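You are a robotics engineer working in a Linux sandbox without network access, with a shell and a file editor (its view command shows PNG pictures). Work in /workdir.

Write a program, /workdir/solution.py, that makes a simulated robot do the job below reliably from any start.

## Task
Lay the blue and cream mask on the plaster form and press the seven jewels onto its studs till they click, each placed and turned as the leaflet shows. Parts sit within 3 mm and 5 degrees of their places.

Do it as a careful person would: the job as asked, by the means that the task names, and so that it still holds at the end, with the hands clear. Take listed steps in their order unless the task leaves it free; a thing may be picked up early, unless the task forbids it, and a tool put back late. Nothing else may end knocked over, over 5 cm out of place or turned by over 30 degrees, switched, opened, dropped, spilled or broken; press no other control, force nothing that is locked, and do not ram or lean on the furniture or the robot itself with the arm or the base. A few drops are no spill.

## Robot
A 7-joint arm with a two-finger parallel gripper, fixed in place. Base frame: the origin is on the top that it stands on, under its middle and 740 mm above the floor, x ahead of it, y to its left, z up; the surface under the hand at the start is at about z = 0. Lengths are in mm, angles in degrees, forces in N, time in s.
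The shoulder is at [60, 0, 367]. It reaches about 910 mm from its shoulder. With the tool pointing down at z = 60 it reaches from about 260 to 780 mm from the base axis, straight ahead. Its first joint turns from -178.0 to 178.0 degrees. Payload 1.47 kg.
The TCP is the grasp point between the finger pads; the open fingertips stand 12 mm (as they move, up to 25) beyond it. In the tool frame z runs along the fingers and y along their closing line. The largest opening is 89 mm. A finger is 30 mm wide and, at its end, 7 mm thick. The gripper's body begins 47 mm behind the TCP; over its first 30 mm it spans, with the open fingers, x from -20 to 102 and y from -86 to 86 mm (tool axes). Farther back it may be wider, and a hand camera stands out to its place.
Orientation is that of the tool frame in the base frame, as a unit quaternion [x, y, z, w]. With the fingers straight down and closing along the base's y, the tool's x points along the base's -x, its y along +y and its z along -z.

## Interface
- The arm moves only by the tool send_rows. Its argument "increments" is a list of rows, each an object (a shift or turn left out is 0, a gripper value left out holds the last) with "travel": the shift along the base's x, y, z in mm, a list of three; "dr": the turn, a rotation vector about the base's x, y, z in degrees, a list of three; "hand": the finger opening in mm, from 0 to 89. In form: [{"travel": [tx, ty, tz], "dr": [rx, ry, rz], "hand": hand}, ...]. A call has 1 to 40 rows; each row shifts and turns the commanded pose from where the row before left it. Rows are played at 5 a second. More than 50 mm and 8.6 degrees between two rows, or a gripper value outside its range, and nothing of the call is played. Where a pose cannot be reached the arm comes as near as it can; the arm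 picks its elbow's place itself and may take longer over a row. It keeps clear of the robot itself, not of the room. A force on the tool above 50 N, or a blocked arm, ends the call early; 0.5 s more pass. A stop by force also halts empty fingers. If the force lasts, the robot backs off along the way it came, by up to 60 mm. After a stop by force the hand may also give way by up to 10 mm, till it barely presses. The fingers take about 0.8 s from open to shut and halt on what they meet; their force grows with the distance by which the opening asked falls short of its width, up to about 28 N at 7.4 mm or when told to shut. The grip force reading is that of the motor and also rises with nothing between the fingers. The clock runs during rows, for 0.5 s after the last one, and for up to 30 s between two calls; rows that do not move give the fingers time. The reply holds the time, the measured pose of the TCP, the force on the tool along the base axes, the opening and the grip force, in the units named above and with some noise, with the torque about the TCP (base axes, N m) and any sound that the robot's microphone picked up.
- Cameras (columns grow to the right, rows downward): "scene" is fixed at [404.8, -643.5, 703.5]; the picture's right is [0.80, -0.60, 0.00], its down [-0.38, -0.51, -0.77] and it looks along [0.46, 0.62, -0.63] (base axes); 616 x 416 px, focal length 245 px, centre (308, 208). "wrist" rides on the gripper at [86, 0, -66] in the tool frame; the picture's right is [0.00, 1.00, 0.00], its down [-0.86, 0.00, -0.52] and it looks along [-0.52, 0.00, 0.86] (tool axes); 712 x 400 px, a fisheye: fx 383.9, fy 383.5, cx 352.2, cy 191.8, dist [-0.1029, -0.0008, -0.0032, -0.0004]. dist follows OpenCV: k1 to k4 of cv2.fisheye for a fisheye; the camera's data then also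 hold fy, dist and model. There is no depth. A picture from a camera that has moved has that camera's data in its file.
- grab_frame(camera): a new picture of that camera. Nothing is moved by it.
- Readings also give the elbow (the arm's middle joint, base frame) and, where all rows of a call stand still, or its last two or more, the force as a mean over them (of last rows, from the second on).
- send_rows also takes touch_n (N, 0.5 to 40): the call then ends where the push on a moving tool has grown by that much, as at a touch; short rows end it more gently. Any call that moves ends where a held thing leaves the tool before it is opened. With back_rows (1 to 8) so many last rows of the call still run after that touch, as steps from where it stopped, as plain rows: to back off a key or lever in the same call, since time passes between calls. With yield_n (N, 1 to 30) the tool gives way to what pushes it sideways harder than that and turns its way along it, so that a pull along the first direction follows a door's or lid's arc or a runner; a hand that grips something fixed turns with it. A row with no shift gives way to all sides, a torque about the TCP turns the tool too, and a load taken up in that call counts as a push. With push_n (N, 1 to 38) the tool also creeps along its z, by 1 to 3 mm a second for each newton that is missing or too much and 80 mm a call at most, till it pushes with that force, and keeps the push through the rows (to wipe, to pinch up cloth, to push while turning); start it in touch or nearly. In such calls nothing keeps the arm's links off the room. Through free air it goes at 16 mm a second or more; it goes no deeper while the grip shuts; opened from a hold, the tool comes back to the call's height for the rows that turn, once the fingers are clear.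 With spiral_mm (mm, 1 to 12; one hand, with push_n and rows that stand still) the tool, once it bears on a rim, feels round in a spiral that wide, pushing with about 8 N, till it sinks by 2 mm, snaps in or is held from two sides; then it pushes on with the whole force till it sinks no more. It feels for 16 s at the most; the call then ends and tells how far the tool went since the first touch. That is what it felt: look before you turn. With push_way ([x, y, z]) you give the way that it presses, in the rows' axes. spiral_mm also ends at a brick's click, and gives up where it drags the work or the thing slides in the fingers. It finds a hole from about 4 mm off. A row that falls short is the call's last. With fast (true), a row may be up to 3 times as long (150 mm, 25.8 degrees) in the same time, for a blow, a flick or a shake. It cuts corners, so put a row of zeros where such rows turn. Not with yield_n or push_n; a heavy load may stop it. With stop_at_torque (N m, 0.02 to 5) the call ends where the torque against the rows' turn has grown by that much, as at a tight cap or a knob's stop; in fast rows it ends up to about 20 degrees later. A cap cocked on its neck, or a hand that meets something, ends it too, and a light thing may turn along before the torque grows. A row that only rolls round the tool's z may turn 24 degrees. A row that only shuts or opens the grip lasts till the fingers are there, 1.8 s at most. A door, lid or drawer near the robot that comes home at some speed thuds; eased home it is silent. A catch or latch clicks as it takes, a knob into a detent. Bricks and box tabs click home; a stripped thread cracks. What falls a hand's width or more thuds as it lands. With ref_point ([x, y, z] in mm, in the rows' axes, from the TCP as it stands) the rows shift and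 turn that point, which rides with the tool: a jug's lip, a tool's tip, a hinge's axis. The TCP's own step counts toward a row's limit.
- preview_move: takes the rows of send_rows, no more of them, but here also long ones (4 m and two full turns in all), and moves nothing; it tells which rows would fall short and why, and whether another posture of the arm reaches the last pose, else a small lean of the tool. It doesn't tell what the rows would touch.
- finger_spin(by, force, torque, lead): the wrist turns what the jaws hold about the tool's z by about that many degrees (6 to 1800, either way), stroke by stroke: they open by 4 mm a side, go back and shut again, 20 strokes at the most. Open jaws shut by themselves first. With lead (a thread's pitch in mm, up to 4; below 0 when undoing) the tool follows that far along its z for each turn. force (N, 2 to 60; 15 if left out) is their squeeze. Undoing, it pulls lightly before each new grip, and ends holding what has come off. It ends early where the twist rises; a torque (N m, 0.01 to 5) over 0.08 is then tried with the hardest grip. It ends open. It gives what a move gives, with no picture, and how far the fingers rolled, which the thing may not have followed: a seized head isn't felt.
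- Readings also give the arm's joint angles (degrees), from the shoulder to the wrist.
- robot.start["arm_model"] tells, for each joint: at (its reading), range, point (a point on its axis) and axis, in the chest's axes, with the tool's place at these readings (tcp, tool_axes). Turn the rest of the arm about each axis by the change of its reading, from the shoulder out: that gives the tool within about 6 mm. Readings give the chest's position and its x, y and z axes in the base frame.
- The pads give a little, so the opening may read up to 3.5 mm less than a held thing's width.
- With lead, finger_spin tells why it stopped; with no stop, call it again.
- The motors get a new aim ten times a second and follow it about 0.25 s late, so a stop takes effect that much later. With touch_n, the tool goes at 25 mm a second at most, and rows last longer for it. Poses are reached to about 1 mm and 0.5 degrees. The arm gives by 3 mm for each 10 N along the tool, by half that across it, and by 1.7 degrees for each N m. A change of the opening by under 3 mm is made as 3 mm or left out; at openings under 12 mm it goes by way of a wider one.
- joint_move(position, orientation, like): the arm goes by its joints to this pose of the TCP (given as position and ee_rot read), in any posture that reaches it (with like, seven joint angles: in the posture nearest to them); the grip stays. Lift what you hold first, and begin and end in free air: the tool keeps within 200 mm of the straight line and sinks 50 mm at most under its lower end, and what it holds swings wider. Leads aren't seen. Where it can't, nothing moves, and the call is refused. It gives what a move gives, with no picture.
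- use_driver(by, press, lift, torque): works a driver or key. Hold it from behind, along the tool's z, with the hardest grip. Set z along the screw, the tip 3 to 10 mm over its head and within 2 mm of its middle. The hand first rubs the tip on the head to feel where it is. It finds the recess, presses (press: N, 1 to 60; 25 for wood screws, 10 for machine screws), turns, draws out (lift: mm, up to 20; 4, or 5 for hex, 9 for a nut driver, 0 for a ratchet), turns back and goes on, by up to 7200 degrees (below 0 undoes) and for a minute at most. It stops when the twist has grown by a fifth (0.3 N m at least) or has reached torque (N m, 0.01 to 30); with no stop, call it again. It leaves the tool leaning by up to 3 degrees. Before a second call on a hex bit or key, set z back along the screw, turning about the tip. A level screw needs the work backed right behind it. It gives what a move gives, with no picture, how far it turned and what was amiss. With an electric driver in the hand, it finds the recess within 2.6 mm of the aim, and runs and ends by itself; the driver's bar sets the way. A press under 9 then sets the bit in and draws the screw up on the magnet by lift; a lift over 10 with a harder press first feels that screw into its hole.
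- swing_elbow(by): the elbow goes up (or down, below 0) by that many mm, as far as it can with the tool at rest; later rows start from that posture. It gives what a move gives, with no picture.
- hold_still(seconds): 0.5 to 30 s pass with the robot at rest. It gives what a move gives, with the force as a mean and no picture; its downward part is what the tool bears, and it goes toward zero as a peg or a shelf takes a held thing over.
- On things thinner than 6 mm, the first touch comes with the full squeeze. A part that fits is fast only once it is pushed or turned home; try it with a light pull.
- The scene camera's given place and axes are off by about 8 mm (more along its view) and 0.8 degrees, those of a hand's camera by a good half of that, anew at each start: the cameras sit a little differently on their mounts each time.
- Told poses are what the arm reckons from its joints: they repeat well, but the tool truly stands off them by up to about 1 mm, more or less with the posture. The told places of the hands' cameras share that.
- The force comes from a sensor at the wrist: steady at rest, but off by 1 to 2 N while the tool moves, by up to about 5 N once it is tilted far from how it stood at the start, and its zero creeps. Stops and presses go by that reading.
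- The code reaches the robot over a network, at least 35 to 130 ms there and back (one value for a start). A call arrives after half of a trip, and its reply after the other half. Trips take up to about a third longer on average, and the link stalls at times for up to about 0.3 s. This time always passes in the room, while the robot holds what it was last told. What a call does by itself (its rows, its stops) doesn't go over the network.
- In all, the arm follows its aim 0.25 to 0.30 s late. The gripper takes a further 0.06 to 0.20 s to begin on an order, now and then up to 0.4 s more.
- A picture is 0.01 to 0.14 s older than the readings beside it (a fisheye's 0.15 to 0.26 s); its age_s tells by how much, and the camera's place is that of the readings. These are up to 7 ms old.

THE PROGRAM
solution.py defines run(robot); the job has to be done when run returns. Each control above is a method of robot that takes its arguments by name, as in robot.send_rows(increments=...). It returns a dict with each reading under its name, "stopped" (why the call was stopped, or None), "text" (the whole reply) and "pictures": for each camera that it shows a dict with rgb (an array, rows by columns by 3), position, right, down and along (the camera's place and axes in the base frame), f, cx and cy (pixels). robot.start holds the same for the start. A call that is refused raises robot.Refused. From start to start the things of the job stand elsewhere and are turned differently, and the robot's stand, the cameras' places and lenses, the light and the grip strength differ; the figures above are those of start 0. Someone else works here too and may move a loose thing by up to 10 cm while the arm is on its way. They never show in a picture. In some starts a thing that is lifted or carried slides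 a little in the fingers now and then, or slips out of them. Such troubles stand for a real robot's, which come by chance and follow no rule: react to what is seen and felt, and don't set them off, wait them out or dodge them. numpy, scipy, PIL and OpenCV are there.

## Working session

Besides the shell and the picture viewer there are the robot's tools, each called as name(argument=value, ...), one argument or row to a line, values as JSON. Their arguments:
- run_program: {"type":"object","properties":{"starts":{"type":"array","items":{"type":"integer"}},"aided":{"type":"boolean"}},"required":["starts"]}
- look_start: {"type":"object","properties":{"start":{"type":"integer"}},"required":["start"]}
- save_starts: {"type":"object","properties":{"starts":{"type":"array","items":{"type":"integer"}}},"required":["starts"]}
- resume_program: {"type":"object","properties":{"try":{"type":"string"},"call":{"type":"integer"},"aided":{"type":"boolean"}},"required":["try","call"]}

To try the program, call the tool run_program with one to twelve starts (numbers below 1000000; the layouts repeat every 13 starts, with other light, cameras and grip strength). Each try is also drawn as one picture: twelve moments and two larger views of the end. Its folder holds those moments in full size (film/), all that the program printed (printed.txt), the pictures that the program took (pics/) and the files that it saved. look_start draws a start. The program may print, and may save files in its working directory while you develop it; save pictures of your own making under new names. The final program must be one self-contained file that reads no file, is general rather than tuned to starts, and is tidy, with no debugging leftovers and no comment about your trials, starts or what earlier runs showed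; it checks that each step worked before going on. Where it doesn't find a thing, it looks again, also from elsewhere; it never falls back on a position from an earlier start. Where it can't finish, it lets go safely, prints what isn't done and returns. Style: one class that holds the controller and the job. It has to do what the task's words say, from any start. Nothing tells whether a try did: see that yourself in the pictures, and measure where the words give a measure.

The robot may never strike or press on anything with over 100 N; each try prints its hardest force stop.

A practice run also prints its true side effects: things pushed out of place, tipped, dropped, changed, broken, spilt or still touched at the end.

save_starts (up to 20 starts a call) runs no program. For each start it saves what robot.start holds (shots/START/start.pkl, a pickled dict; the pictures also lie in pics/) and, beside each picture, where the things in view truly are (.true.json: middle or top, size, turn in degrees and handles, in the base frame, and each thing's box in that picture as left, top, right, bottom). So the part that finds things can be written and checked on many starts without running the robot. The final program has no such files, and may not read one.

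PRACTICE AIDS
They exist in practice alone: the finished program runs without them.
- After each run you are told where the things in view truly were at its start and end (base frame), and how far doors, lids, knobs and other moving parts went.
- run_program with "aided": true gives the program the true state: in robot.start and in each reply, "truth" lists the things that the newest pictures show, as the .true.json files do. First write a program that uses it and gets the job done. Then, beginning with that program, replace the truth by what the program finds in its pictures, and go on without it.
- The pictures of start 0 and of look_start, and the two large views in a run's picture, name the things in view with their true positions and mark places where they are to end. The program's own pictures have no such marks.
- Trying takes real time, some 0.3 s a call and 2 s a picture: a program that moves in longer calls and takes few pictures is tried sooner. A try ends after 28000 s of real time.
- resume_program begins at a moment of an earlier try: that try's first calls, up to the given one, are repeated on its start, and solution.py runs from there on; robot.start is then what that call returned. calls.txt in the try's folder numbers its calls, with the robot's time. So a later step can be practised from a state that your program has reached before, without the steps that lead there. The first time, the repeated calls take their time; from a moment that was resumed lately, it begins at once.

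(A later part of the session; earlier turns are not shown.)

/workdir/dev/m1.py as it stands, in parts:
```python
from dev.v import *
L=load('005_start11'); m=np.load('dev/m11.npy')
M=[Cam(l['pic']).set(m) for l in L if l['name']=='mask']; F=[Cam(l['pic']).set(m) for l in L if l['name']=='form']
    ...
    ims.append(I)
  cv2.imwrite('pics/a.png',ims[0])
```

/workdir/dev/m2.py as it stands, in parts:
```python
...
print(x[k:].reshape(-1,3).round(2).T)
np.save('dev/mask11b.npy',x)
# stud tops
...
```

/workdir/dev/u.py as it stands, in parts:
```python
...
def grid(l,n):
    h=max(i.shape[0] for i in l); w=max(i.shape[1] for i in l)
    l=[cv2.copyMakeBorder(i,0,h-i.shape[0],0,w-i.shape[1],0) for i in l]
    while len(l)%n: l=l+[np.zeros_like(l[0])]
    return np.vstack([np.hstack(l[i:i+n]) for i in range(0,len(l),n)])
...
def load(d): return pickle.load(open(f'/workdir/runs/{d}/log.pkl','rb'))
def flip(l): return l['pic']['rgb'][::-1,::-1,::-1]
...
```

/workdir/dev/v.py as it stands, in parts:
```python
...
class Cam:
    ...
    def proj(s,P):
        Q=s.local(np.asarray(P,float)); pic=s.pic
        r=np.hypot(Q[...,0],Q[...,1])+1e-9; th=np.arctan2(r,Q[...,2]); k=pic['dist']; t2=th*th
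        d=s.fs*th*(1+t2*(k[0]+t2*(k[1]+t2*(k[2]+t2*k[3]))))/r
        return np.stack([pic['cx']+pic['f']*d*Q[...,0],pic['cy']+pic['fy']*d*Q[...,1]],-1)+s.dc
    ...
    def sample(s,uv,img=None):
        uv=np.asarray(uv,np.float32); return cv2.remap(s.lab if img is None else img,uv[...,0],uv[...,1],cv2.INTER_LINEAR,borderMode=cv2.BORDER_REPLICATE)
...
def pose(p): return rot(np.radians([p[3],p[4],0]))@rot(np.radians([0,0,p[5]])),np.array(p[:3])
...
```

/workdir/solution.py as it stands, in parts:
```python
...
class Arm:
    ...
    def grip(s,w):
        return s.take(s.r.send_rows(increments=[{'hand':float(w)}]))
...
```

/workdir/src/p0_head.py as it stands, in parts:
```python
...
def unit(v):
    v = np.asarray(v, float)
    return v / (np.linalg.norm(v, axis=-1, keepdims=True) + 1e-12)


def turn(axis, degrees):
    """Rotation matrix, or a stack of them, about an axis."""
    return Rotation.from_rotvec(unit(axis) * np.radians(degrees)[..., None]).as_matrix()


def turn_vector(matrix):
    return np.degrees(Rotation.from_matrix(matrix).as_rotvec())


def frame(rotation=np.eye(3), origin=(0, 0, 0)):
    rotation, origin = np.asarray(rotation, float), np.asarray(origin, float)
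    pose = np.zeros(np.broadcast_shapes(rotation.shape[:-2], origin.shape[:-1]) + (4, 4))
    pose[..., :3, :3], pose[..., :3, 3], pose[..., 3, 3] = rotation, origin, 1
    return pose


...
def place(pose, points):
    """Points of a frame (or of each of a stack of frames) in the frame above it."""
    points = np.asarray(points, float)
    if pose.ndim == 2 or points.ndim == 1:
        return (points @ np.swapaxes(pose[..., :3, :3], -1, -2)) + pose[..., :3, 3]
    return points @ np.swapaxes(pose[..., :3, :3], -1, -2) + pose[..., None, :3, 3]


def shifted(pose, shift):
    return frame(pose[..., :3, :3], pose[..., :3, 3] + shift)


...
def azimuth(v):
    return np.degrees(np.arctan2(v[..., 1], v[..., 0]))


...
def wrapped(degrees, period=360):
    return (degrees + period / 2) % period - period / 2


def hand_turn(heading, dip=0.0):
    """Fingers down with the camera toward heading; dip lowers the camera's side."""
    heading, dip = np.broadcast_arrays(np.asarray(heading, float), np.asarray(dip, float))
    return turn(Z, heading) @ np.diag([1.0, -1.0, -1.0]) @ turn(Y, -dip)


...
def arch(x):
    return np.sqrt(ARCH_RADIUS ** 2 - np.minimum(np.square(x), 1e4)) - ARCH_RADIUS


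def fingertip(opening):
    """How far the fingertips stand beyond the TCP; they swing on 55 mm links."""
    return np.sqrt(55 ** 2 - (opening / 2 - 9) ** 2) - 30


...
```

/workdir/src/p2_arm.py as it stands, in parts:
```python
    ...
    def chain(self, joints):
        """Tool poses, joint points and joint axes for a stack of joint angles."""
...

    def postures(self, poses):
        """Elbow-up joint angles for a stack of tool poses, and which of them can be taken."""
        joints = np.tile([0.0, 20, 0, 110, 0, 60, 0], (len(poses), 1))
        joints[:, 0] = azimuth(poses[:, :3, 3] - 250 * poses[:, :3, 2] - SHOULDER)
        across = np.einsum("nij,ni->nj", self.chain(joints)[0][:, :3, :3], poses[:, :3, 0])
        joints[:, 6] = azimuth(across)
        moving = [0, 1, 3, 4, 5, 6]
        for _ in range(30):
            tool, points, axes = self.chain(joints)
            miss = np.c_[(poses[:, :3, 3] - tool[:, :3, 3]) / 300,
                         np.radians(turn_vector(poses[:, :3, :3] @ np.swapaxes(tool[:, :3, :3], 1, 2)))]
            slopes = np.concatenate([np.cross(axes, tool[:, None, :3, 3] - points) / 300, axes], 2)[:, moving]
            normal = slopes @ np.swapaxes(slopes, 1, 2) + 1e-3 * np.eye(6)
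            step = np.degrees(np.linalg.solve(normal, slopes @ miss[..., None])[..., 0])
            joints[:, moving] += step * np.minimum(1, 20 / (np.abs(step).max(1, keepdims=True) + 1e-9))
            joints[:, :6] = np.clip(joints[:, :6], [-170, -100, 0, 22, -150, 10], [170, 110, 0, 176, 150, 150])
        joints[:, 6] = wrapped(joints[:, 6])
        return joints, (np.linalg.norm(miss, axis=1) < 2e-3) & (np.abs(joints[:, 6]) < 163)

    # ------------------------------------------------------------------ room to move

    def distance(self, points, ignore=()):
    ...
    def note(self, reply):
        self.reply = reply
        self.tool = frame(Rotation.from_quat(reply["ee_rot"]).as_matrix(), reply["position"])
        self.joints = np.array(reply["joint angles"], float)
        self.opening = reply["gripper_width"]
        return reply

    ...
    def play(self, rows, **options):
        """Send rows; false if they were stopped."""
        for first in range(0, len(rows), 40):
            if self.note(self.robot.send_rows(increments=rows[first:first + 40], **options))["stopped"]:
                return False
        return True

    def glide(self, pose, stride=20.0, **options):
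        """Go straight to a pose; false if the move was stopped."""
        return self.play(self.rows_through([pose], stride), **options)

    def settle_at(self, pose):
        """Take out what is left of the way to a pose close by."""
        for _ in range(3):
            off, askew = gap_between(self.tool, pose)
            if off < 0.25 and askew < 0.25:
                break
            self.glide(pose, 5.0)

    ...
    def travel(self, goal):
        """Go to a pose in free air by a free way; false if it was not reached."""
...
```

View /workdir/start0/pics/000_scene.png

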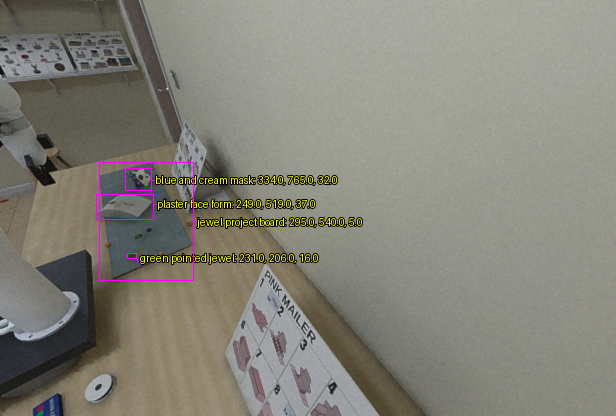

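View /workdir/start0/pics/000_wrist.png

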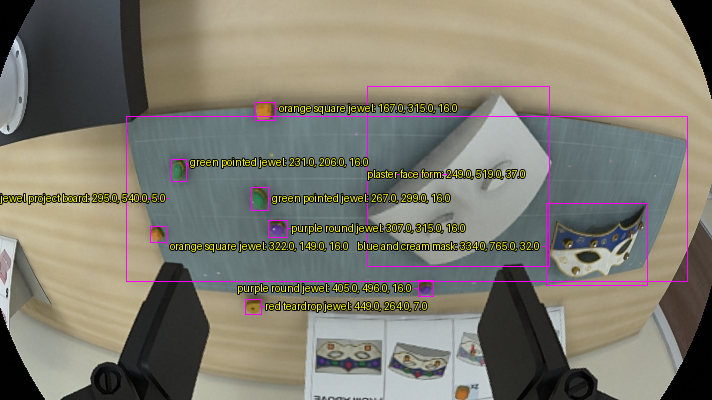

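```bash
cd /workdir && cat dev/m1.py; python3 - <<'E'
from dev.v import *
L=load('005_start11'); m=np.load('dev/m11.npy'); x=np.load('dev/mask11b.npy')
M=[Cam(l['pic']).set(m) for l in L if l['name']=='mask']
R,t=pose(x[:6]); s=5
X,Y=np.meshgrid(np.arange(-100,100,1/s),np.arange(55,-55,-1/s))
P=np.stack([X,Y,35.4+arch(X)],-1)@R.T+t
ims=[]
for i in (0,1):
    I=M[i].sample(M[i].proj(P),M[i].rgb)[...,::-1].copy()
    for k in range(-100,100,10):
        cv2.line(I,((k+100)*s,0),((k+100)*s,12),(0,0,255)); cv2.putText(I,str(k),((k+100)*s,24),0,.35,(0,0,255))
    for k in range(-50,55,10):
        cv2.line(I,(0,(55-k)*s),(12,(55-k)*s),(0,0,255)); cv2.putText(I,str(k),(14,(55-k)*s),0,.35,(0,0,255))
    ims.append(I)
cv2.imwrite('pics/a.png',grid(ims,1))
E
```

```text
from dev.v import *
L=load('005_start11'); m=np.load('dev/m11.npy')
M=[Cam(l['pic']).set(m) for l in L if l['name']=='mask']; F=[Cam(l['pic']).set(m) for l in L if l['name']=='form']
def ortho(c,p,h,s=0.25):
    X,Y=np.meshgrid(np.arange(-100,100,s)+s/2,-(np.arange(-56,56,s)+s/2)); R,t=pose(p)
    return c.sample(c.proj(np.stack([X,Y,h+arch(X)],-1)@R.T+t),c.rgb.astype(np.float32))
if __name__=='__main__':
  idx=[0,1,2,6,7,8,9,10]
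  def gold(i): return (i[...,0]-i[...,2])/(i.sum(-1)+30)
  def cost(x):
    A=[gold(ortho(M[i],[x[0],x[1],9.7,0,0,x[2]],x[3],.5)) for i in idx]; A=np.array(A); A=np.r_[A,A[:,:,::-1]]
    return np.abs(A-A.mean(0))[:,45:110,20:-20].mean()
  from scipy.optimize import minimize
  f=lambda z:[119+z[0]*np.cos(np.radians(14)),356-z[0]*np.sin(np.radians(14)),z[1],z[2]]
  z0=np.array([0,-14,36.]); o=minimize(lambda z:cost(f(z)),z0,method='Nelder-Mead',options=dict(xatol=1e-2,initial_simplex=np.vstack([z0,z0+np.eye(3)*.5]))); x=np.array(f(o.x)); print(x,o.fun)
  np.save('dev/mask11.npy',x)
  A=np.array([ortho(M[i],[x[0],x[1],9.7,0,0,x[2]],x[3],.125) for i in (0,1)]).mean(0)
  B=np.array([ortho(F[i],np.load('dev/f11.npy'),46,.125) for i in (0,1,2)]).mean(0); B=np.clip((B-100)*2.2,0,255)
  ims=[]
  for I in (A,B):
    I=np.ascontiguousarray(I[...,::-1]).astype(np.uint8)
    for g in range(-100,101,10):
        cv2.line(I,(800+g*8,0),(800+g*8,896),(0,0,255) if g==0 else (90,90,90),1); cv2.putText(I,str(g),(800+g*8,12),0,.5,(255,255,0))
        cv2.line(I,(0,448-g*8),(1600,448-g*8),(0,0,255) if g==0 else (90,90,90),1); cv2.putText(I,str(g),(0,448-g*8),0,.5,(255,255,0))
    ims.append(I)
  cv2.imwrite('pics/a.png',ims[0])
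```

View /workdir/pics/a.png

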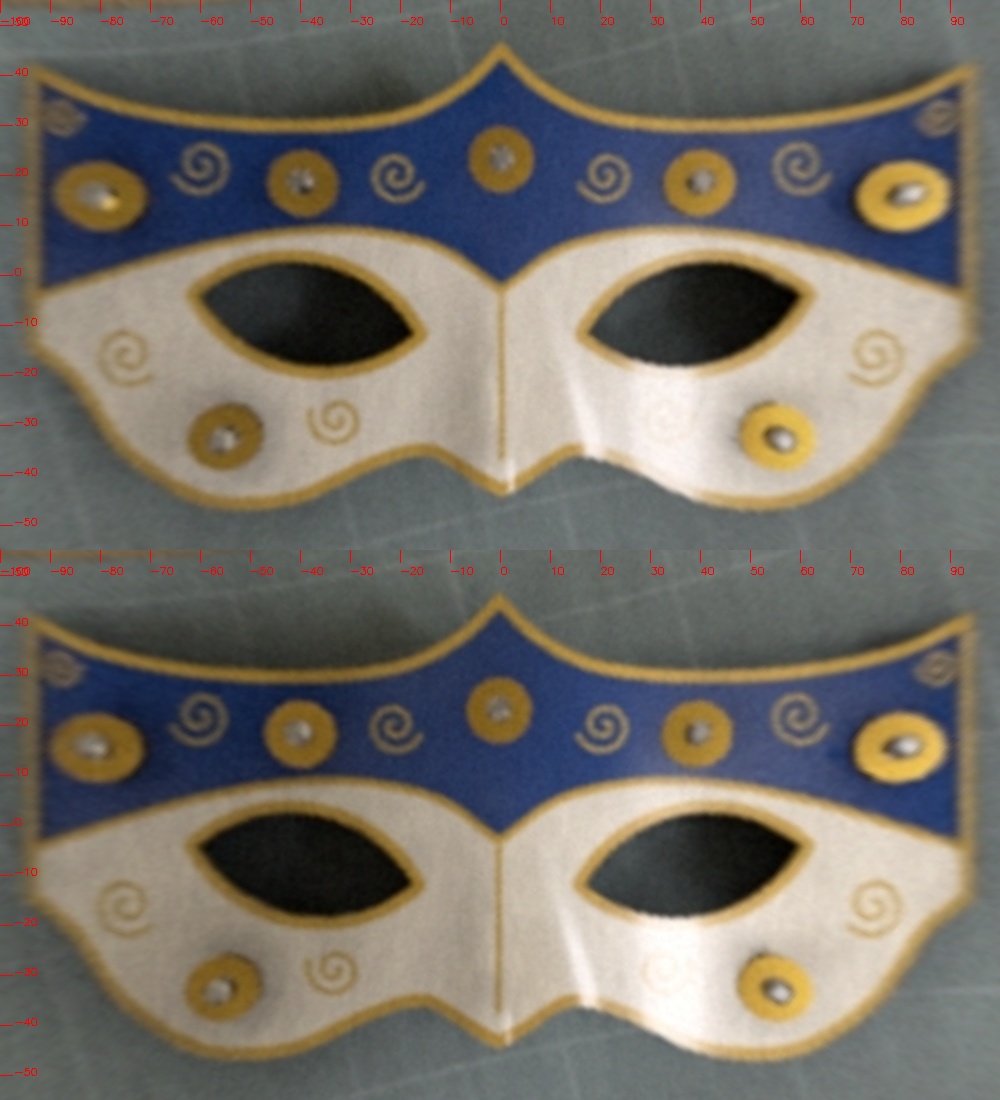

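```bash
cd /workdir && python3 - <<'E'
import json,numpy as np
T=json.load(open('dev/truth.json'))
for k in sorted(T,key=int):
    out=[]
    for t in T[k]:
        c=np.array(t['centre']); r=np.hypot(c[0]-60,c[1]); az=np.degrees(np.arctan2(c[1],c[0]-60))
        if 'mask' in t['name'] or 'form' in t['name']:
            out.append(f"{t['name'][:5]} {c[:2].astype(int)} r{r:.0f} az{az:.0f} yaw{t['yaw']:.0f} rel{(t['yaw']-az+180)%360-180:.0f} t{t['tilt']}")
    print(k,' | '.join(out))
E
cat > src/p1_init.py <<'E'


class MaskJeweller:
    """Finds the parts with the hand camera, lays the mask and sets the jewels."""

    def __init__(self, robot):
        self.robot = robot
        model, chest = robot.start["arm_model"], np.array(robot.start["chest position"], float)
        self.arm = SimpleNamespace(
            zero=np.array(model["at"], float), points=np.array(model["point"]) + chest, axes=unit(model["axis"]),
            tool=frame(np.transpose(model["tool_axes"]), np.array(model["tcp"]) + chest))
        self.board = self.leaflet = self.form = self.mask = self.load = None
        self.loose, self.set = [], []
        self.pace = 35.0
        self.note(robot.start)
E
python3 -c "
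import pickle
d=pickle.load(open('shots/0/start.pkl','rb')); print(d.keys()); print(d['arm_model']); print({k:v for k,v in d['pictures']['wrist'].items() if k!='rgb'})"; cat dev/kin.py
```

```text
0 plast [249 519] r552 az70 yaw-42 rel-112 t0 | blue  [334 765] r813 az70 yaw98 rel28 t0
1 plast [425 155] r397 az23 yaw-79 rel-102 t5 | blue  [145 315] r326 az75 yaw-174 rel111 t0
2 plast [418 174] r398 az26 yaw-147 rel-173 t0 | blue  [120 260] r267 az77 yaw8 rel-69 t0
3 plast [ 596 -157] r559 az-16 yaw-85 rel-69 t0 | blue  [ 820 -333] r830 az-24 yaw-23 rel1 t0
4 plast [310 259] r360 az46 yaw0 rel-46 t0 | blue  [ 81 368] r369 az87 yaw-176 rel97 t0
5 plast [302 231] r335 az44 yaw-77 rel-121 t0 | blue  [ 14 276] r280 az99 yaw6 rel-93 t0
6 plast [ 229 -336] r376 az-63 yaw-46 rel17 t0 | blue  [256 -73] r209 az-20 yaw-82 rel-62 t0
7 plast [566 194] r542 az21 yaw-135 rel-156 t0 | blue  [788 313] r792 az23 yaw-122 rel-145 t0
8 plast [429 -44] r372 az-7 yaw121 rel128 t0 | blue  [267 103] r231 az26 yaw-37 rel-63 t0
9 plast [609 261] r608 az25 yaw143 rel118 t0 | blue  [765 386] r804 az29 yaw-128 rel-157 t0
10 plast [260 259] r327 az52 yaw0 rel-52 t0 | blue  [ 14 276] r280 az99 yaw6 rel-93 t0
11 plast [370 264] r407 az40 yaw0 rel-40 t0 | blue  [119 356] r361 az81 yaw-14 rel-95 t0
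12 plast [342 133] r312 az25 yaw-70 rel-95 t4 | blue  [ 93 257] r259 az83 yaw7 rel-76 t0
dict_keys(['stopped', 'text', 'time', 'position', 'ee_rot', 'contact_force', 'ft_torque', 'gripper_width', 'gripper_force', 'joint angles', 'elbow', 'chest position', 'chest axes', 'pictures', 'arm_model'])
{'at': [72.65, -10.84, 6.43, 134.03, 1.45, 56.76, -101.85], 'range': [[-175.0, 175.0], [-116.0, 118.0], [-175.0, 175.0], [-3.0, 181.0], [-175.0, 175.0], [-95.0, 178.0], [-175.0, 175.0]], 'point': [[60.0, 0.0, 0.0], [60.0, 0.0, 0.0], [43.6, -52.6, 287.8], [53.2, -1.9, 297.6], [118.7, 320.4, 174.6], [118.7, 320.4, 174.6], [134.2, 394.8, 77.6]], 'axis': [[0.0, 0.0, 1.0], [-0.9545, 0.2982, 0.0], [-0.0561, -0.1795, 0.9822], [-0.9813, 0.1912, -0.0211], [0.1713, 0.8186, -0.5482], [-0.9788, 0.2049, 0.0001], [-0.0001, -0.0001, -1.0]], 'slides': [False, False, False, False, False, False, False], 'tcp': [134.2, 394.8, -72.2], 'tool_axes': [[-1.0, -0.0005, 0.0001], [-0.0005, 1.0, -0.0001], [-0.0001, -0.0001, -1.0]]}
{'position': array([ 46.7, 394.5, 359.9]), 'right': array([-9.0e-04,  1.0e+00, -1.7e-03]), 'down': array([0.8558, 0.0017, 0.5173]), 'along': array([ 0.5173, -0.001 , -0.8558]), 'f': 383.9, 'cx': 352.2, 'cy': 191.8, 'fy': 383.5, 'dist': array([-0.1029, -0.0008, -0.0032, -0.0004]), 'model': 'fisheye', 'age_s': 0.222}
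class Kin:
    def __init__(s,start):
        m=start['arm_model']; c=np.array(start['chest position'],float); c=np.array([0,0,367.])
        s.q0=np.radians(m['at']); s.lim=np.radians(m['range'])
        s.pt=np.array(m['point'])+c; s.ax=np.array([unit(a) for a in m['axis']])
        s.tcp=np.array(m['tcp'])+c; s.R0=Rot.from_matrix(np.array(m['tool_axes']).T).as_matrix()
    def fk(s,q):
        R=np.eye(3); t=np.zeros(3); P=[];A=[]
        M=Rot.from_rotvec(s.ax*(q-s.q0)[:,None]).as_matrix()
        for i in range(7):
            P.append(R@s.pt[i]+t); A.append(R@s.ax[i])
            t=t+R@(s.pt[i]-M[i]@s.pt[i]); R=R@M[i]
        return R@s.tcp+t,R@s.R0,np.array(P),np.array(A)
    def ik(s,p,R,q=None):
        az=np.arctan2(p[1],p[0]-60)
        ref=np.array([az,0.2,0,2.0,0,1.0,0])
        if q is None:
            q=ref.copy(); _,R1,_,A=s.fk(q)
            x=R1.T@R[:,0]; q[6]=np.arctan2(x[1],x[0])*np.sign(A[6]@R1[:,2])
        q=q.copy()
        for it in range(80):
            t,Rq,P,A=s.fk(q)
            e=np.r_[(p-t)/300,Rot.from_matrix(R@Rq.T).as_rotvec()]
            J=np.vstack([np.cross(A,t-P).T/300,A.T])
            Ji=J.T@np.linalg.inv(J@J.T+1e-3*np.eye(6))
            pull=np.zeros(7); pull[2]=-0.3*q[2]
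            dq=Ji@e+(np.eye(7)-Ji@J)@pull*(it<50)
            q+=dq*min(1,0.4/(np.abs(dq).max()+1e-9))
            q[6]=(q[6]+np.pi)%(2*np.pi)-np.pi
            q[:6]=np.clip(q[:6],s.lim[:6,0]+.03,s.lim[:6,1]-.03)
            if np.abs(dq).max()<1e-4: break
        return q if np.linalg.norm(e)<3e-3 and abs(q[6])<np.radians(172) else None
def view_rot(az,tilt):
    """camera side toward azimuth az; tilt>0: camera side goes down"""
    R=down(az); return R@rv([0,1,0],-tilt)
```

```bash
cd /workdir && cat > dev/tools.py <<'E'


import pickle, json, time
np.set_printoptions(suppress=True, linewidth=170, precision=2)


class Dev(MaskJeweller):
    def __init__(s, robot):
        s.log = []; s.known = {}
        super().__init__(robot)

    def note(s, reply):
        if reply.get('truth'): s.learn(reply['truth'])
        return super().note(reply)

    def learn(s, truth):
        things = truth['things'] if isinstance(truth, dict) else truth
        s.things = things

    def shot(s, name):
        s.note(s.robot.hold_still(seconds=0.5))
        o = s.robot.grab_frame(camera='wrist')
        if o.get('truth'): s.learn(o['truth'])
        s.log.append(dict(name=name, pic=o['pictures']['wrist'], truth=o.get('truth'), tool=s.tool, opening=s.opening))

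    def find(s, word):
        return [t for t in s.things if word in t['name']]

    def say(s, tag):
        r = s.reply
        print(tag, 't', r['time'], 'pos', r['position'], 'F', r['contact_force'], 'T', r['ft_torque'], 'w', r['gripper_width'], r['gripper_force'],
              'stop', r['stopped'], {k: v for k, v in r.items() if 'sound' in k or 'hear' in k})

    def view(s, target, heading, dip, dist):
        R = hand_turn(heading, dip)
        return frame(R, np.asarray(target, float) - R @ (LENS + SIGHT * dist))

    def save(s):
        pickle.dump(s.log, open('log.pkl', 'wb'))

    def load_truth(s, T):
        for t in T:
            if 'board' in t['name']: s.board = frame(turn(Z, t['yaw']), [*t['centre'][:2], 0])
            if 'form' in t['name']: s.form = frame(turn(Z, t['yaw']), [*t['centre'][:2], 9.3])
            if 'mask' in t['name']: s.mask = frame(turn(Z, t['yaw']), [*t['centre'][:2], 9.3])
            if t['name'].endswith('jewel'):
                k = t['name'].split()[0]; p = frame(turn(Z, t['yaw']), [*t['centre'][:2], t['foot_top_z'][0] + .3])
                if k == 'red': p = p @ frame(np.eye(3), [0, -4.5, 0])
                s.loose.append(SimpleNamespace(kind=k, pose=p, doubt=1, tilt=t['tilt']))
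E
cat > dev/x1.py <<'E'


def run(robot):
    s = Dev(robot)
    try:
        s.load_truth(TRUTH)
        s.mask = frame(turn(Z, -13.9), [117.7, 356.3, 9.7]); s.form = frame(turn(Z, 0), [370, 264, 9.7])
        x = -52; n = unit([x, 0, np.sqrt(150 ** 2 - x * x)])
        best = None
        for sg in (1, -1):
            R = np.column_stack([np.cross(sg * Y, -n), sg * Y, -n])
            g = frame(R, np.array([x, -8, MASK_TOP + arch(x)]) + n * (fingertip(78) - 6))
            seat = s.form @ frame(np.eye(3), MASK_SEAT)
            J, ok = s.postures(np.array([s.mask @ g, seat @ g])); print(sg, J, ok)
            if ok.all() and best is None: best = g
        g = best
        pre = shifted(s.mask @ g, 60 * Z)
        print(s.travel(pre)); s.shot('pre')
        s.glide(s.mask @ g, 8); s.settle_at(s.mask @ g); s.say('down'); s.shot('down')
        s.grip(72); s.say('grip'); s.shot('grip')
        s.glide(pre, 8); s.shot('lift'); s.say('lift')
        print(s.find('mask'))
        s.mask = None
        print(s.travel(shifted(seat @ g, 60 * Z))); s.shot('hover'); s.say('hover')
        print(s.find('mask'))
        s.glide(shifted(seat @ g, 14 * Z), 8); s.shot('hover2'); s.say('hover2')
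        s.glide(shifted(seat @ g, -2 * Z), 1.5, touch_n=3); s.say('touch'); print(s.tool[:3, 3] - (seat @ g)[:3, 3])
        s.shot('touch'); s.say('touch'); print(s.find('mask'))
        s.grip(89); s.say('open'); s.shot('open'); print(s.find('mask'))
        s.glide(shifted(s.tool, 60 * Z), 8)
        s.mask = seat
        for h, d in ((40, -31), (130, -10), (-50, -10), (40, 0)):
            print(s.travel(s.view(place(seat, [0, 0, 30]), h, d, 200))); s.shot('seated')
        print(s.find('mask'), s.find('form'))
    finally:
        s.save()
E
cat > dev/mk.sh <<'E'
#!/bin/bash
# usage: mk.sh script [layout]
cd /workdir
cat src/p*.py dev/tools.py > solution.py
if [ -n "$2" ]; then python3 -c "
import json
print('\nTRUTH =',json.load(open('dev/truth.json'))['$2'])" >> solution.py; fi
cat dev/$1.py >> solution.py
python3 -c "import ast;ast.parse(open('solution.py').read())"
E
chmod +x dev/mk.sh; dev/mk.sh x1 11
```

```text
(no output)
```

run_program(
  starts=[11],
  aided=true,
)

```text
start 11: the program ran to its end; ended at 70 s after 60 calls; force stops 0; side effects: none; picture: runs/008_start11/film.png
truly, at the start (base frame, mm): plaster face form middle [370.0, 264.0, 37.0], turned 0.0 degrees; blue and cream mask middle [119.0, 356.0, 32.0], turned -14.0 degrees; red teardrop jewel middle [646.0, 410.0, 16.0], turned 11.0 degrees; green pointed jewel middle [753.0, 225.0, 16.0], turned -102.0 degrees; green pointed jewel middle [404.0, 174.0, 16.0], turned 137.0 degrees; purple round jewel middle [346.0, 161.0, 11.0], turned 26.0 degrees; purple round jewel middle [449.0, 412.0, 16.0], turned 76.0 degrees; orange square jewel middle [634.0, 171.0, 16.0], turned -129.0 degrees; orange square jewel middle [601.0, 402.0, 16.0], turned 23.0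 degrees; jewel leaflet middle [401.0, 563.0, 133.0], turned -4.0 degrees; jewel project board middle [371.0, 300.0, 5.0], turned 0.0 degrees
truly, at the end (base frame, mm): plaster face form middle [370.0, 264.0, 37.0], turned 0.0 degrees; blue and cream mask middle [370.0, 266.0, 46.0], turned 0.0 degrees; green pointed jewel middle [404.0, 174.0, 16.0], turned 137.0 degrees; purple round jewel middle [346.0, 161.0, 11.0], turned 26.0 degrees; purple round jewel middle [449.0, 412.0, 16.0], turned 76.0 degrees; orange square jewel middle [634.0, 171.0, 16.0], turned -129.0 degrees; jewel project board middle [371.0, 300.0, 5.0], turned 0.0 degrees; jewel leaflet middle [401.0, 563.0, 133.0], turned -4.0 degrees
1 [[ 95.26  24.7    0.   140.64 -43.3   28.52 -30.05]
 [ 42.95  20.06   0.   146.63 -97.48  13.78 -41.17]] [ True  True]
-1 [[ 95.26  24.7    0.   140.65 -43.31  28.51 149.95]
 [ 42.95  20.06   0.   146.63 -97.49  13.78 138.83]] [ True  True]
True
down t 10.8 pos [62.4, 362.7, 45.1] F [0.0, -0.2, 0.0] T [0.03, 0.04, 0.01] w 88.7 0.0 stop None {}
grip t 14.8 pos [61.7, 363.0, 46.4] F [-0.2, -0.2, 3.7] T [-0.03, 0.03, 0.01] w 75.3 11.4 stop None {}
lift t 19.2 pos [61.6, 361.6, 104.5] F [-0.1, 0.1, -0.2] T [0.0, 0.05, -0.01] w 75.3 10.8 stop None {}
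[{'name': 'blue and cream mask', 'centre': [120.0, 355.0, 90.0], 'size': [190.0, 94.0, 47.0], 'yaw': -14.0, 'tilt': 1, 'foot_top_z': [66.0, 114.0]}]
True
hover t 25.7 pos [314.8, 258.0, 117.8] F [-0.2, 0.0, -0.3] T [-0.01, 0.04, -0.01] w 75.3 10.5 stop None {}
[{'name': 'blue and cream mask', 'centre': [373.0, 266.0, 104.0], 'size': [190.0, 94.0, 47.0], 'yaw': 1.0, 'tilt': 0, 'foot_top_z': [80.0, 127.0]}]
hover2 t 28.6 pos [314.5, 256.6, 71.4] F [0.0, 0.1, 0.0] T [-0.01, 0.09, 0.0] w 74.7 10.4 stop None {}
touch t 29.7 pos [315.1, 257.5, 70.3] F [-0.2, 0.2, -0.1] T [0.02, 0.09, 0.01] w 74.7 10.1 stop stopped in row 3: the force on the tool changed by as much as was asked; the commanded pose now lies on the row's line, as far along as the tool got {}
[ 0.6   0.   12.83]
touch t 30.8 pos [315.1, 257.5, 70.4] F [-0.3, 0.4, 0.0] T [0.02, 0.09, 0.01] w 74.7 10.3 stop None {}
[{'name': 'blue and cream mask', 'centre': [373.0, 265.0, 56.0], 'size': [190.0, 94.0, 47.0], 'yaw': 1.0, 'tilt': 1, 'foot_top_z': [32.0, 80.0]}]
open t 33.1 pos [314.1, 257.7, 70.3] F [0.2, 0.0, 0.3] T [0.0, 0.09, 0.0] w 88.7 0.0 stop None {}
[{'name': 'blue and cream mask', 'centre': [370.0, 266.0, 46.0], 'size': [190.0, 94.0, 47.0], 'yaw': 0.0, 'tilt': 0, 'foot_top_z': [23.0, 70.0]}]
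True
True
True
True
[{'name': 'blue and cream mask', 'centre': [370.0, 266.0, 46.0], 'size': [190.0, 94.0, 47.0], 'yaw': 0.0, 'tilt': 0, 'foot_top_z': [23.0, 70.0]}] [{'name': 'plaster face form', 'centre': [370.0, 264.0, 37.0], 'size': [190.0, 106.0, 55.0], 'yaw': 0.0, 'tilt': 0, 'foot_top_z': [9.0, 64.0]}]
```

```bash
cd /workdir && python3 - <<'E'
from dev.u import *
L=load('008_start11'); print([l['name'] for l in L])
cv2.imwrite('pics/a.png',grid([flip(L[i]) for i in (0,2,4,6,7,8,9,10)],2))
E
```

```text
['pre', 'down', 'grip', 'lift', 'hover', 'hover2', 'touch', 'open', 'seated', 'seated', 'seated', 'seated']
```

View /workdir/pics/a.png

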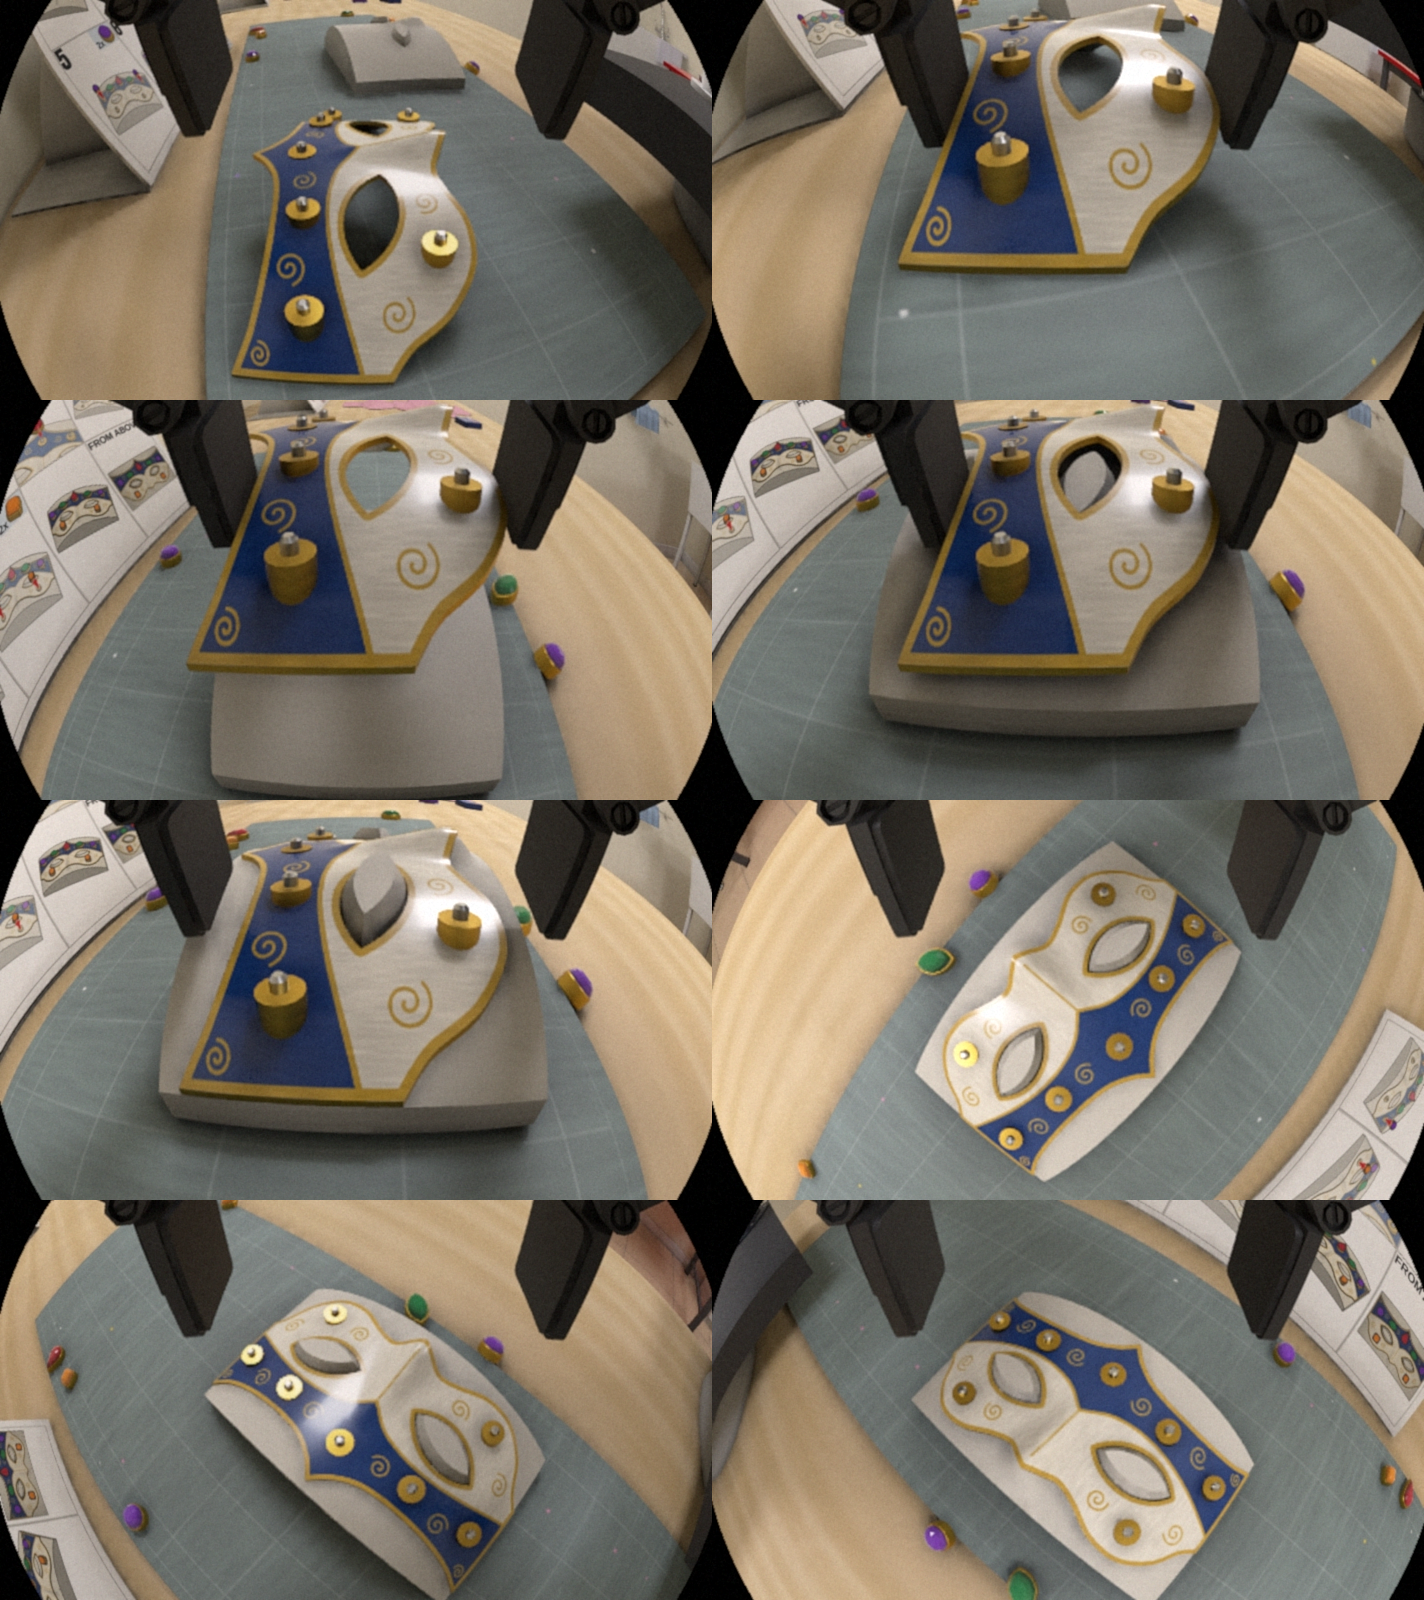

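```bash
cd /workdir && tail -5 runs/008_start11/calls.txt && python3 -c "
import numpy as np; print(np.load('dev/f11.npy'))" && cat > dev/x2.py <<'E'


def run(robot):
    s = Dev(robot)
    try:
        s.load_truth(TRUTH)
        s.form = frame(turn(Z, FORM[5]), FORM[:3]); s.mask = s.form @ frame(np.eye(3), [0, 1.6, 13.4])
        s.grip(20)
        # fingertip check on the board
        p = frame(hand_turn(30), [530, 300, 45]); print(s.travel(p))
        for i in range(8):
            d = [0.3, 0.3, -0.3, -0.3, 0.6, -0.6, 1, -1][i]; a = s.tool[:3, 3].copy()
            s.play([{'travel': [d, d, d]}]); b = s.tool[:3, 3].copy(); s.note(robot.hold_still(seconds=.5)); print(d, b - a, s.tool[:3, 3] - a)
        s.glide(shifted(p, -14 * Z), 1.0, touch_n=4); s.say('board')
        for i in range(5):
            s.play([{'travel': [0, 0, -0.7]}, {}, {}]); s.say('board')
        s.glide(shifted(p, 30 * Z), 10)
        s.grip(34)
        j = [j for j in s.loose if j.kind == 'green' and j.pose[0, 3] < 500][0]
        tgt = s.mask @ frame(np.eye(3), BOSSES[1])
        g = frame(hand_turn(180), [0, 0, 3 + fingertip(17)])
        print(s.postures(np.array([j.pose @ g, tgt @ frame(turn(Z, 180)) @ g])))
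        tgt = tgt @ frame(turn(Z, 180))
        print(s.travel(shifted(j.pose @ g, 40 * Z))); s.shot('pre')
        s.glide(j.pose @ g, 8); s.settle_at(j.pose @ g); s.say('down'); s.shot('down')
        s.grip(0); s.say('grip'); s.shot('grip'); print(s.find('green'))
        s.loose.remove(j)
        s.glide(shifted(j.pose @ g, 40 * Z), 8); s.shot('lift'); print(s.find('green'))
        print(s.travel(shifted(tgt @ g, 30 * Z))); s.shot('hover')
        s.glide(shifted(tgt @ g, 7 * Z), 5); s.settle_at(shifted(tgt @ g, 7 * Z)); s.shot('hover2'); print(s.find('green'), tgt[:3, 3])
        for i in range(26):
            s.play([{'travel': [0, 0, -0.6]}, {}, {}]); r = s.reply
            print(i, s.tool[:3, 3] - (tgt @ g)[:3, 3], r['contact_force'], r['ft_torque'], r['text'][:200] if 'click' in r['text'] else '')
            if r['contact_force'][2] > 36: break
        print(s.reply.keys()); print(s.reply['text'][:600])
        s.shot('pressed'); print(s.find('green'))
        s.glide(shifted(s.tool, 8 * Z), 2, touch_n=20); s.say('pull')
        s.grip(34); s.shot('open')
        s.glide(shifted(s.tool, 40 * Z), 8); s.shot('away'); print(s.find('green'), s.find('mask'))
    finally:
        s.save()
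E
sed -i "1a FORM = $(python3 -c "import numpy as np; print(np.load('dev/f11.npy').tolist())")" dev/x2.py; dev/mk.sh x2 11
```

```text
56 66.9 s send_rows
57 67.6 s send_rows
58 68.4 s send_rows
59 69.5 s hold_still
60 69.5 s grab_frame
[ 3.69641739e+02  2.63654558e+02  9.74192706e+00 -1.03772522e-02
  1.53909868e-02 -5.67086494e-01]
```

resume_program(
  try="008_start11",
  call=59,
  aided=true,
)

```text
start 11: the program crashed; ended at 120 s after 47 calls; force stops 0; side effects: jw navette2 is still touched; picture: runs/009_start11/film.png
truly, at the start (base frame, mm): plaster face form middle [370.0, 264.0, 37.0], turned 0.0 degrees; blue and cream mask middle [119.0, 356.0, 32.0], turned -14.0 degrees; red teardrop jewel middle [646.0, 410.0, 16.0], turned 11.0 degrees; green pointed jewel middle [753.0, 225.0, 16.0], turned -102.0 degrees; green pointed jewel middle [404.0, 174.0, 16.0], turned 137.0 degrees; purple round jewel middle [346.0, 161.0, 11.0], turned 26.0 degrees; purple round jewel middle [449.0, 412.0, 16.0], turned 76.0 degrees; orange square jewel middle [634.0, 171.0, 16.0], turned -129.0 degrees; orange square jewel middle [601.0, 402.0, 16.0], turned 23.0 degrees; jewel leaflet middle [401.0, 563.0, 133.0], turned -4.0 degrees; jewel project board middle [371.0, 300.0, 5.0], turned 0.0 degrees
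truly, at the end (base frame, mm): plaster face form middle [370.0, 264.0, 37.0], turned 0.0 degrees; blue and cream mask middle [370.0, 266.0, 46.0], turned 0.0 degrees; green pointed jewel middle [404.0, 174.0, 16.0], turned 137.0 degrees; purple round jewel middle [346.0, 161.0, 11.0], turned 26.0 degrees; purple round jewel middle [449.0, 412.0, 16.0], turned 76.0 degrees; jewel project board middle [371.0, 300.0, 5.0], turned 0.0 degrees; jewel leaflet middle [401.0, 563.0, 133.0], turned -4.0 degrees
True
0.3 [ 0.  -0.2 -0.1] [ 0.1 -0.2 -0.1]
0.3 [ 0.   0.9 -0.1] [ 0.1  0.9 -0.1]
-0.3 [ 0.  -0.1  0. ] [ 0.  -0.1  0. ]
-0.3 [-0.4 -1.1  0. ] [-0.5 -1.   0. ]
0.6 [0.5 1.1 0.9] [0.5 1.  0.8]
-0.6 [-0.3 -1.1 -1.1] [-0.3 -1.  -1. ]
1 [0.3 1.  1.2] [0.3 0.9 1.1]
-1 [-0.2 -1.  -1. ] [-0.2 -0.9 -0.9]
board t 95.4 pos [530.1, 300.0, 34.3] F [-0.2, -0.2, 0.8] T [0.0, 0.0, 0.0] w 20.1 0.0 stop stopped in row 15: the force on the tool changed by as much as was asked; the commanded pose now lies on the row's line, as far along as the tool got {}
board t 96.5 pos [530.1, 300.0, 34.3] F [-1.0, -0.6, 2.8] T [-0.03, 0.01, -0.01] w 20.1 0.0 stop None {}
board t 97.7 pos [530.1, 300.0, 34.3] F [-1.0, -0.5, 2.8] T [-0.06, 0.02, -0.01] w 20.1 0.1 stop None {}
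board t 98.9 pos [530.1, 300.0, 34.3] F [-2.2, -1.1, 5.1] T [-0.1, 0.02, -0.02] w 20.1 0.1 stop None {}
board t 100.1 pos [530.1, 300.1, 34.3] F [-3.2, -1.7, 7.1] T [-0.14, 0.03, -0.03] w 20.1 0.0 stop None {}
board t 101.3 pos [530.1, 300.1, 34.3] F [-3.2, -1.7, 7.2] T [-0.14, 0.03, -0.04] w 20.1 0.1 stop None {}
(array([[ 26.81,  25.7 ,   0.  , 144.44,   0.01,  10.  ,  69.8 ],
       [ 39.02,  23.59,   0.  , 132.92,   0.  ,  23.48,  39.58]]), array([False,  True]))
True
down t 115.9 pos [404.4, 174.7, 37.2] F [0.0, 0.1, 0.1] T [-0.02, -0.01, -0.01] w 34.1 0.1 stop None {}
grip t 119.3 pos [404.4, 174.6, 37.1] F [0.0, 0.3, 0.2] T [-0.04, -0.01, 0.0] w 16.7 27.9 stop None {}
[{'name': 'green pointed jewel', 'centre': [404.0, 174.0, 16.0], 'size': [28.0, 17.0, 14.0], 'yaw': 137.0, 'tilt': 0, 'foot_top_z': [9.0, 23.0]}]
Traceback (most recent call last):
  File "solution.py", line 456, in run
    s.loose.remove(j)
    ~~~~~~~~~~~~~~^^^
ValueError: The truth value of an array with more than one element is ambiguous. Use a.any() or a.all()
```

```bash
cd /workdir && python3 - <<'E'
import re
p='src/p2_arm.py'; s=open(p).read()
a=s.index('    def postures'); b=s.index('    # ------------------------------------------------------------------ room to move')
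s=s[:a]+'''    def postures(self, poses):
        """Elbow-up joint angles for a stack of tool poses, and which of them can be taken."""
        joints = np.tile([0.0, 20, 0, 110, 0, 50, 0], (len(poses), 1))
        joints[:, 0] = azimuth(poses[:, :3, 3] - 250 * poses[:, :3, 2] - SHOULDER)
        across = np.einsum("nij,ni->nj", self.chain(joints)[0][:, :3, :3], poses[:, :3, 0])
        joints[:, 6] = azimuth(across)
        for count in range(28):
            tool, points, axes = self.chain(joints)
            miss = np.c_[(poses[:, :3, 3] - tool[:, :3, 3]) / 300,
                         np.radians(turn_vector(poses[:, :3, :3] @ np.swapaxes(tool[:, :3, :3], 1, 2)))]
            slopes = np.concatenate([np.cross(axes, tool[:, None, :3, 3] - points) / 300, axes], 2)
            rest = -np.radians(joints) * [0, 0, 0.4, 0, 0.15, 0, 0] * (count < 20)
            wanted = miss - np.einsum("nji,nj->ni", slopes, rest)
            normal = np.swapaxes(slopes, 1, 2) @ slopes + 1e-3 * np.eye(6)
            step = np.degrees(rest + (slopes @ np.linalg.solve(normal, wanted[..., None]))[..., 0])
            joints += step * np.minimum(1, 20 / (np.abs(step).max(1, keepdims=True) + 1e-9))
            joints[:, :6] = np.clip(joints[:, :6], [-170, -100, -90, 22, -150, -80], [170, 110, 90, 176, 150, 150])
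        joints[:, 6] = wrapped(joints[:, 6])
        return joints, (np.linalg.norm(miss, axis=1) < 2e-3) & (np.abs(joints[:, 6]) < 163)

'''+s[b:]
open(p,'w').write(s)
E
sed -i 's/s.loose.remove(j)/s.loose = [o for o in s.loose if o is not j]/' dev/x2.py
python3 - <<'E'
s=open('/workdir/dev/x2.py').read()
a=s.index('        s.grip(20)'); b=s.index('        s.grip(34)')
open('/workdir/dev/x2.py','w').write(s[:a]+s[b:])
E
dev/mk.sh x2 11
```

```text
(no output)
```

resume_program(
  try="008_start11",
  call=59,
  aided=true,
)

```text
start 11: the program ran to its end; ended at 141 s after 69 calls; force stops 0; side effects: none; picture: runs/010_start11/film.png
truly, at the start (base frame, mm): plaster face form middle [370.0, 264.0, 37.0], turned 0.0 degrees; blue and cream mask middle [119.0, 356.0, 32.0], turned -14.0 degrees; red teardrop jewel middle [646.0, 410.0, 16.0], turned 11.0 degrees; green pointed jewel middle [753.0, 225.0, 16.0], turned -102.0 degrees; green pointed jewel middle [404.0, 174.0, 16.0], turned 137.0 degrees; purple round jewel middle [346.0, 161.0, 11.0], turned 26.0 degrees; purple round jewel middle [449.0, 412.0, 16.0], turned 76.0 degrees; orange square jewel middle [634.0, 171.0, 16.0], turned -129.0 degrees; orange square jewel middle [601.0, 402.0, 16.0], turned 23.0 degrees; jewel leaflet middle [401.0, 563.0, 133.0], turned -4.0 degrees; jewel project board middle [371.0, 300.0, 5.0], turned 0.0 degrees
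truly, at the end (base frame, mm): plaster face form middle [371.0, 264.0, 37.0], turned 0.0 degrees; blue and cream mask middle [371.0, 266.0, 46.0], turned 0.0 degrees; green pointed jewel middle [410.0, 284.0, 66.0], turned 179.0 degrees; purple round jewel middle [346.0, 161.0, 11.0], turned 26.0 degrees; purple round jewel middle [449.0, 412.0, 16.0], turned 76.0 degrees; orange square jewel middle [601.0, 402.0, 16.0], turned 23.0 degrees; jewel project board middle [371.0, 300.0, 5.0], turned 0.0 degrees; jewel leaflet middle [401.0, 563.0, 133.0], turned -4.0 degrees
, 0.9] [0.07, -0.08, 0.0] 
6 [-0.13  0.33  2.51] [0.6, 0.4, 1.9] [0.02, -0.06, 0.0] 
7 [-0.03  0.33  2.51] [-0.3, -0.1, 3.3] [0.02, -0.06, -0.01] 
8 [-0.03  0.23  2.41] [-0.4, 0.4, 4.7] [0.06, -0.09, -0.01] 
9 [0.07 0.13 2.41] [-0.1, 0.5, 4.7] [0.03, -0.06, 0.0] 
10 [0.17 0.63 2.41] [-0.2, -0.9, 6.9] [-0.01, -0.05, -0.01] 
11 [0.37 0.63 2.41] [-0.7, 0.1, 6.9] [0.03, -0.03, 0.0] 
12 [0.77 0.93 2.41] [-0.3, -0.6, 8.6] [0.02, -0.04, -0.01] 
13 [0.77 1.03 2.41] [-0.2, -0.4, 8.6] [-0.01, -0.03, -0.01] 
14 [0.87 1.03 2.41] [-1.2, -1.5, 11.2] [-0.03, 0.0, -0.01] 
15 [0.97 1.03 2.41] [-2.1, -2.4, 13.5] [-0.03, 0.02, -0.01] 
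16 [1.07 1.13 2.41] [-1.8, -2.2, 13.4] [-0.04, 0.03, -0.01] 
17 [1.27 1.13 2.31] [-2.9, -3.0, 15.8] [-0.07, 0.04, -0.01] 
18 [1.27 1.13 2.31] [-2.7, -2.9, 15.9] [-0.07, 0.04, 0.0] 
19 [1.17 1.03 2.61] [-3.1, -2.2, 17.5] [-0.05, 0.03, 0.0] 
20 [1.27 1.03 2.51] [-4.0, -2.7, 19.8] [-0.08, 0.06, 0.0] 
21 [1.27 1.13 2.51] [-3.9, -2.6, 19.7] [-0.08, 0.05, -0.01] 
22 [1.37 1.23 2.51] [-4.8, -3.4, 22.2] [-0.09, 0.08, 0.0] 
23 [1.47 1.23 2.51] [-4.8, -3.3, 21.9] [-0.09, 0.05, -0.01] 
24 [1.57 1.33 2.51] [-5.7, -4.1, 24.6] [-0.11, 0.1, -0.01] 
25 [1.57 1.43 2.51] [-5.7, -3.9, 24.3] [-0.13, 0.08, 0.0] 
dict_keys(['stopped', 'text', 'time', 'position', 'ee_rot', 'contact_force', 'mean force', 'ft_torque', 'gripper_width', 'gripper_force', 'joint angles', 'elbow', "joints allow a turn about the tool's z of", 'chest position', 'chest axes', 'truth', 'pictures'])
time: 131.7
position: [410.4, 284.3, 87.0]
ee_rot: [1.0, -0.004, 0.0, 0.002]
contact_force: [-5.7, -3.9, 24.3]
mean force: [-5.63, -4.06, 24.37]
ft_torque: [-0.13, 0.08, 0.0]
gripper_width: 16.7
gripper_force: 28.1
joint angles: [33.7, 23.7, 4.9, 132.3, -5.1, 24.3, 43.3]
elbow: [194.9, 96.2, 613.9]
joints allow a turn about the tool's z of: [180.0, -260.0]
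chest position: [-0.1, 0.1, 367.0]
chest axes: [[1.0, 0.0, 0.0003], [0.0, 1.0, 0.0002], [-0.0003, -0.0002, 1.0]]
[{'name': 'green pointed jewel', 'centre': [410.0, 285.0, 65.0], 'size': [28.0, 17.0, 14.0], 'yaw': 179.0, 'tilt': 0, 'foot_top_z': [58.0, 72.0]}]
pull t 134.2 pos [410.3, 284.3, 87.2] F [-0.2, 0.3, 8.5] T [0.03, -0.08, 0.0] w 16.7 27.9 stop None {}
[{'name': 'green pointed jewel', 'centre': [410.0, 284.0, 66.0], 'size': [28.0, 17.0, 14.0], 'yaw': 179.0, 'tilt': 0, 'foot_top_z': [59.0, 72.0]}] [{'name': 'blue and cream mask', 'centre': [371.0, 266.0, 46.0], 'size': [190.0, 94.0, 47.0], 'yaw': 0.0, 'tilt': 0, 'foot_top_z': [23.0, 70.0]}]
```

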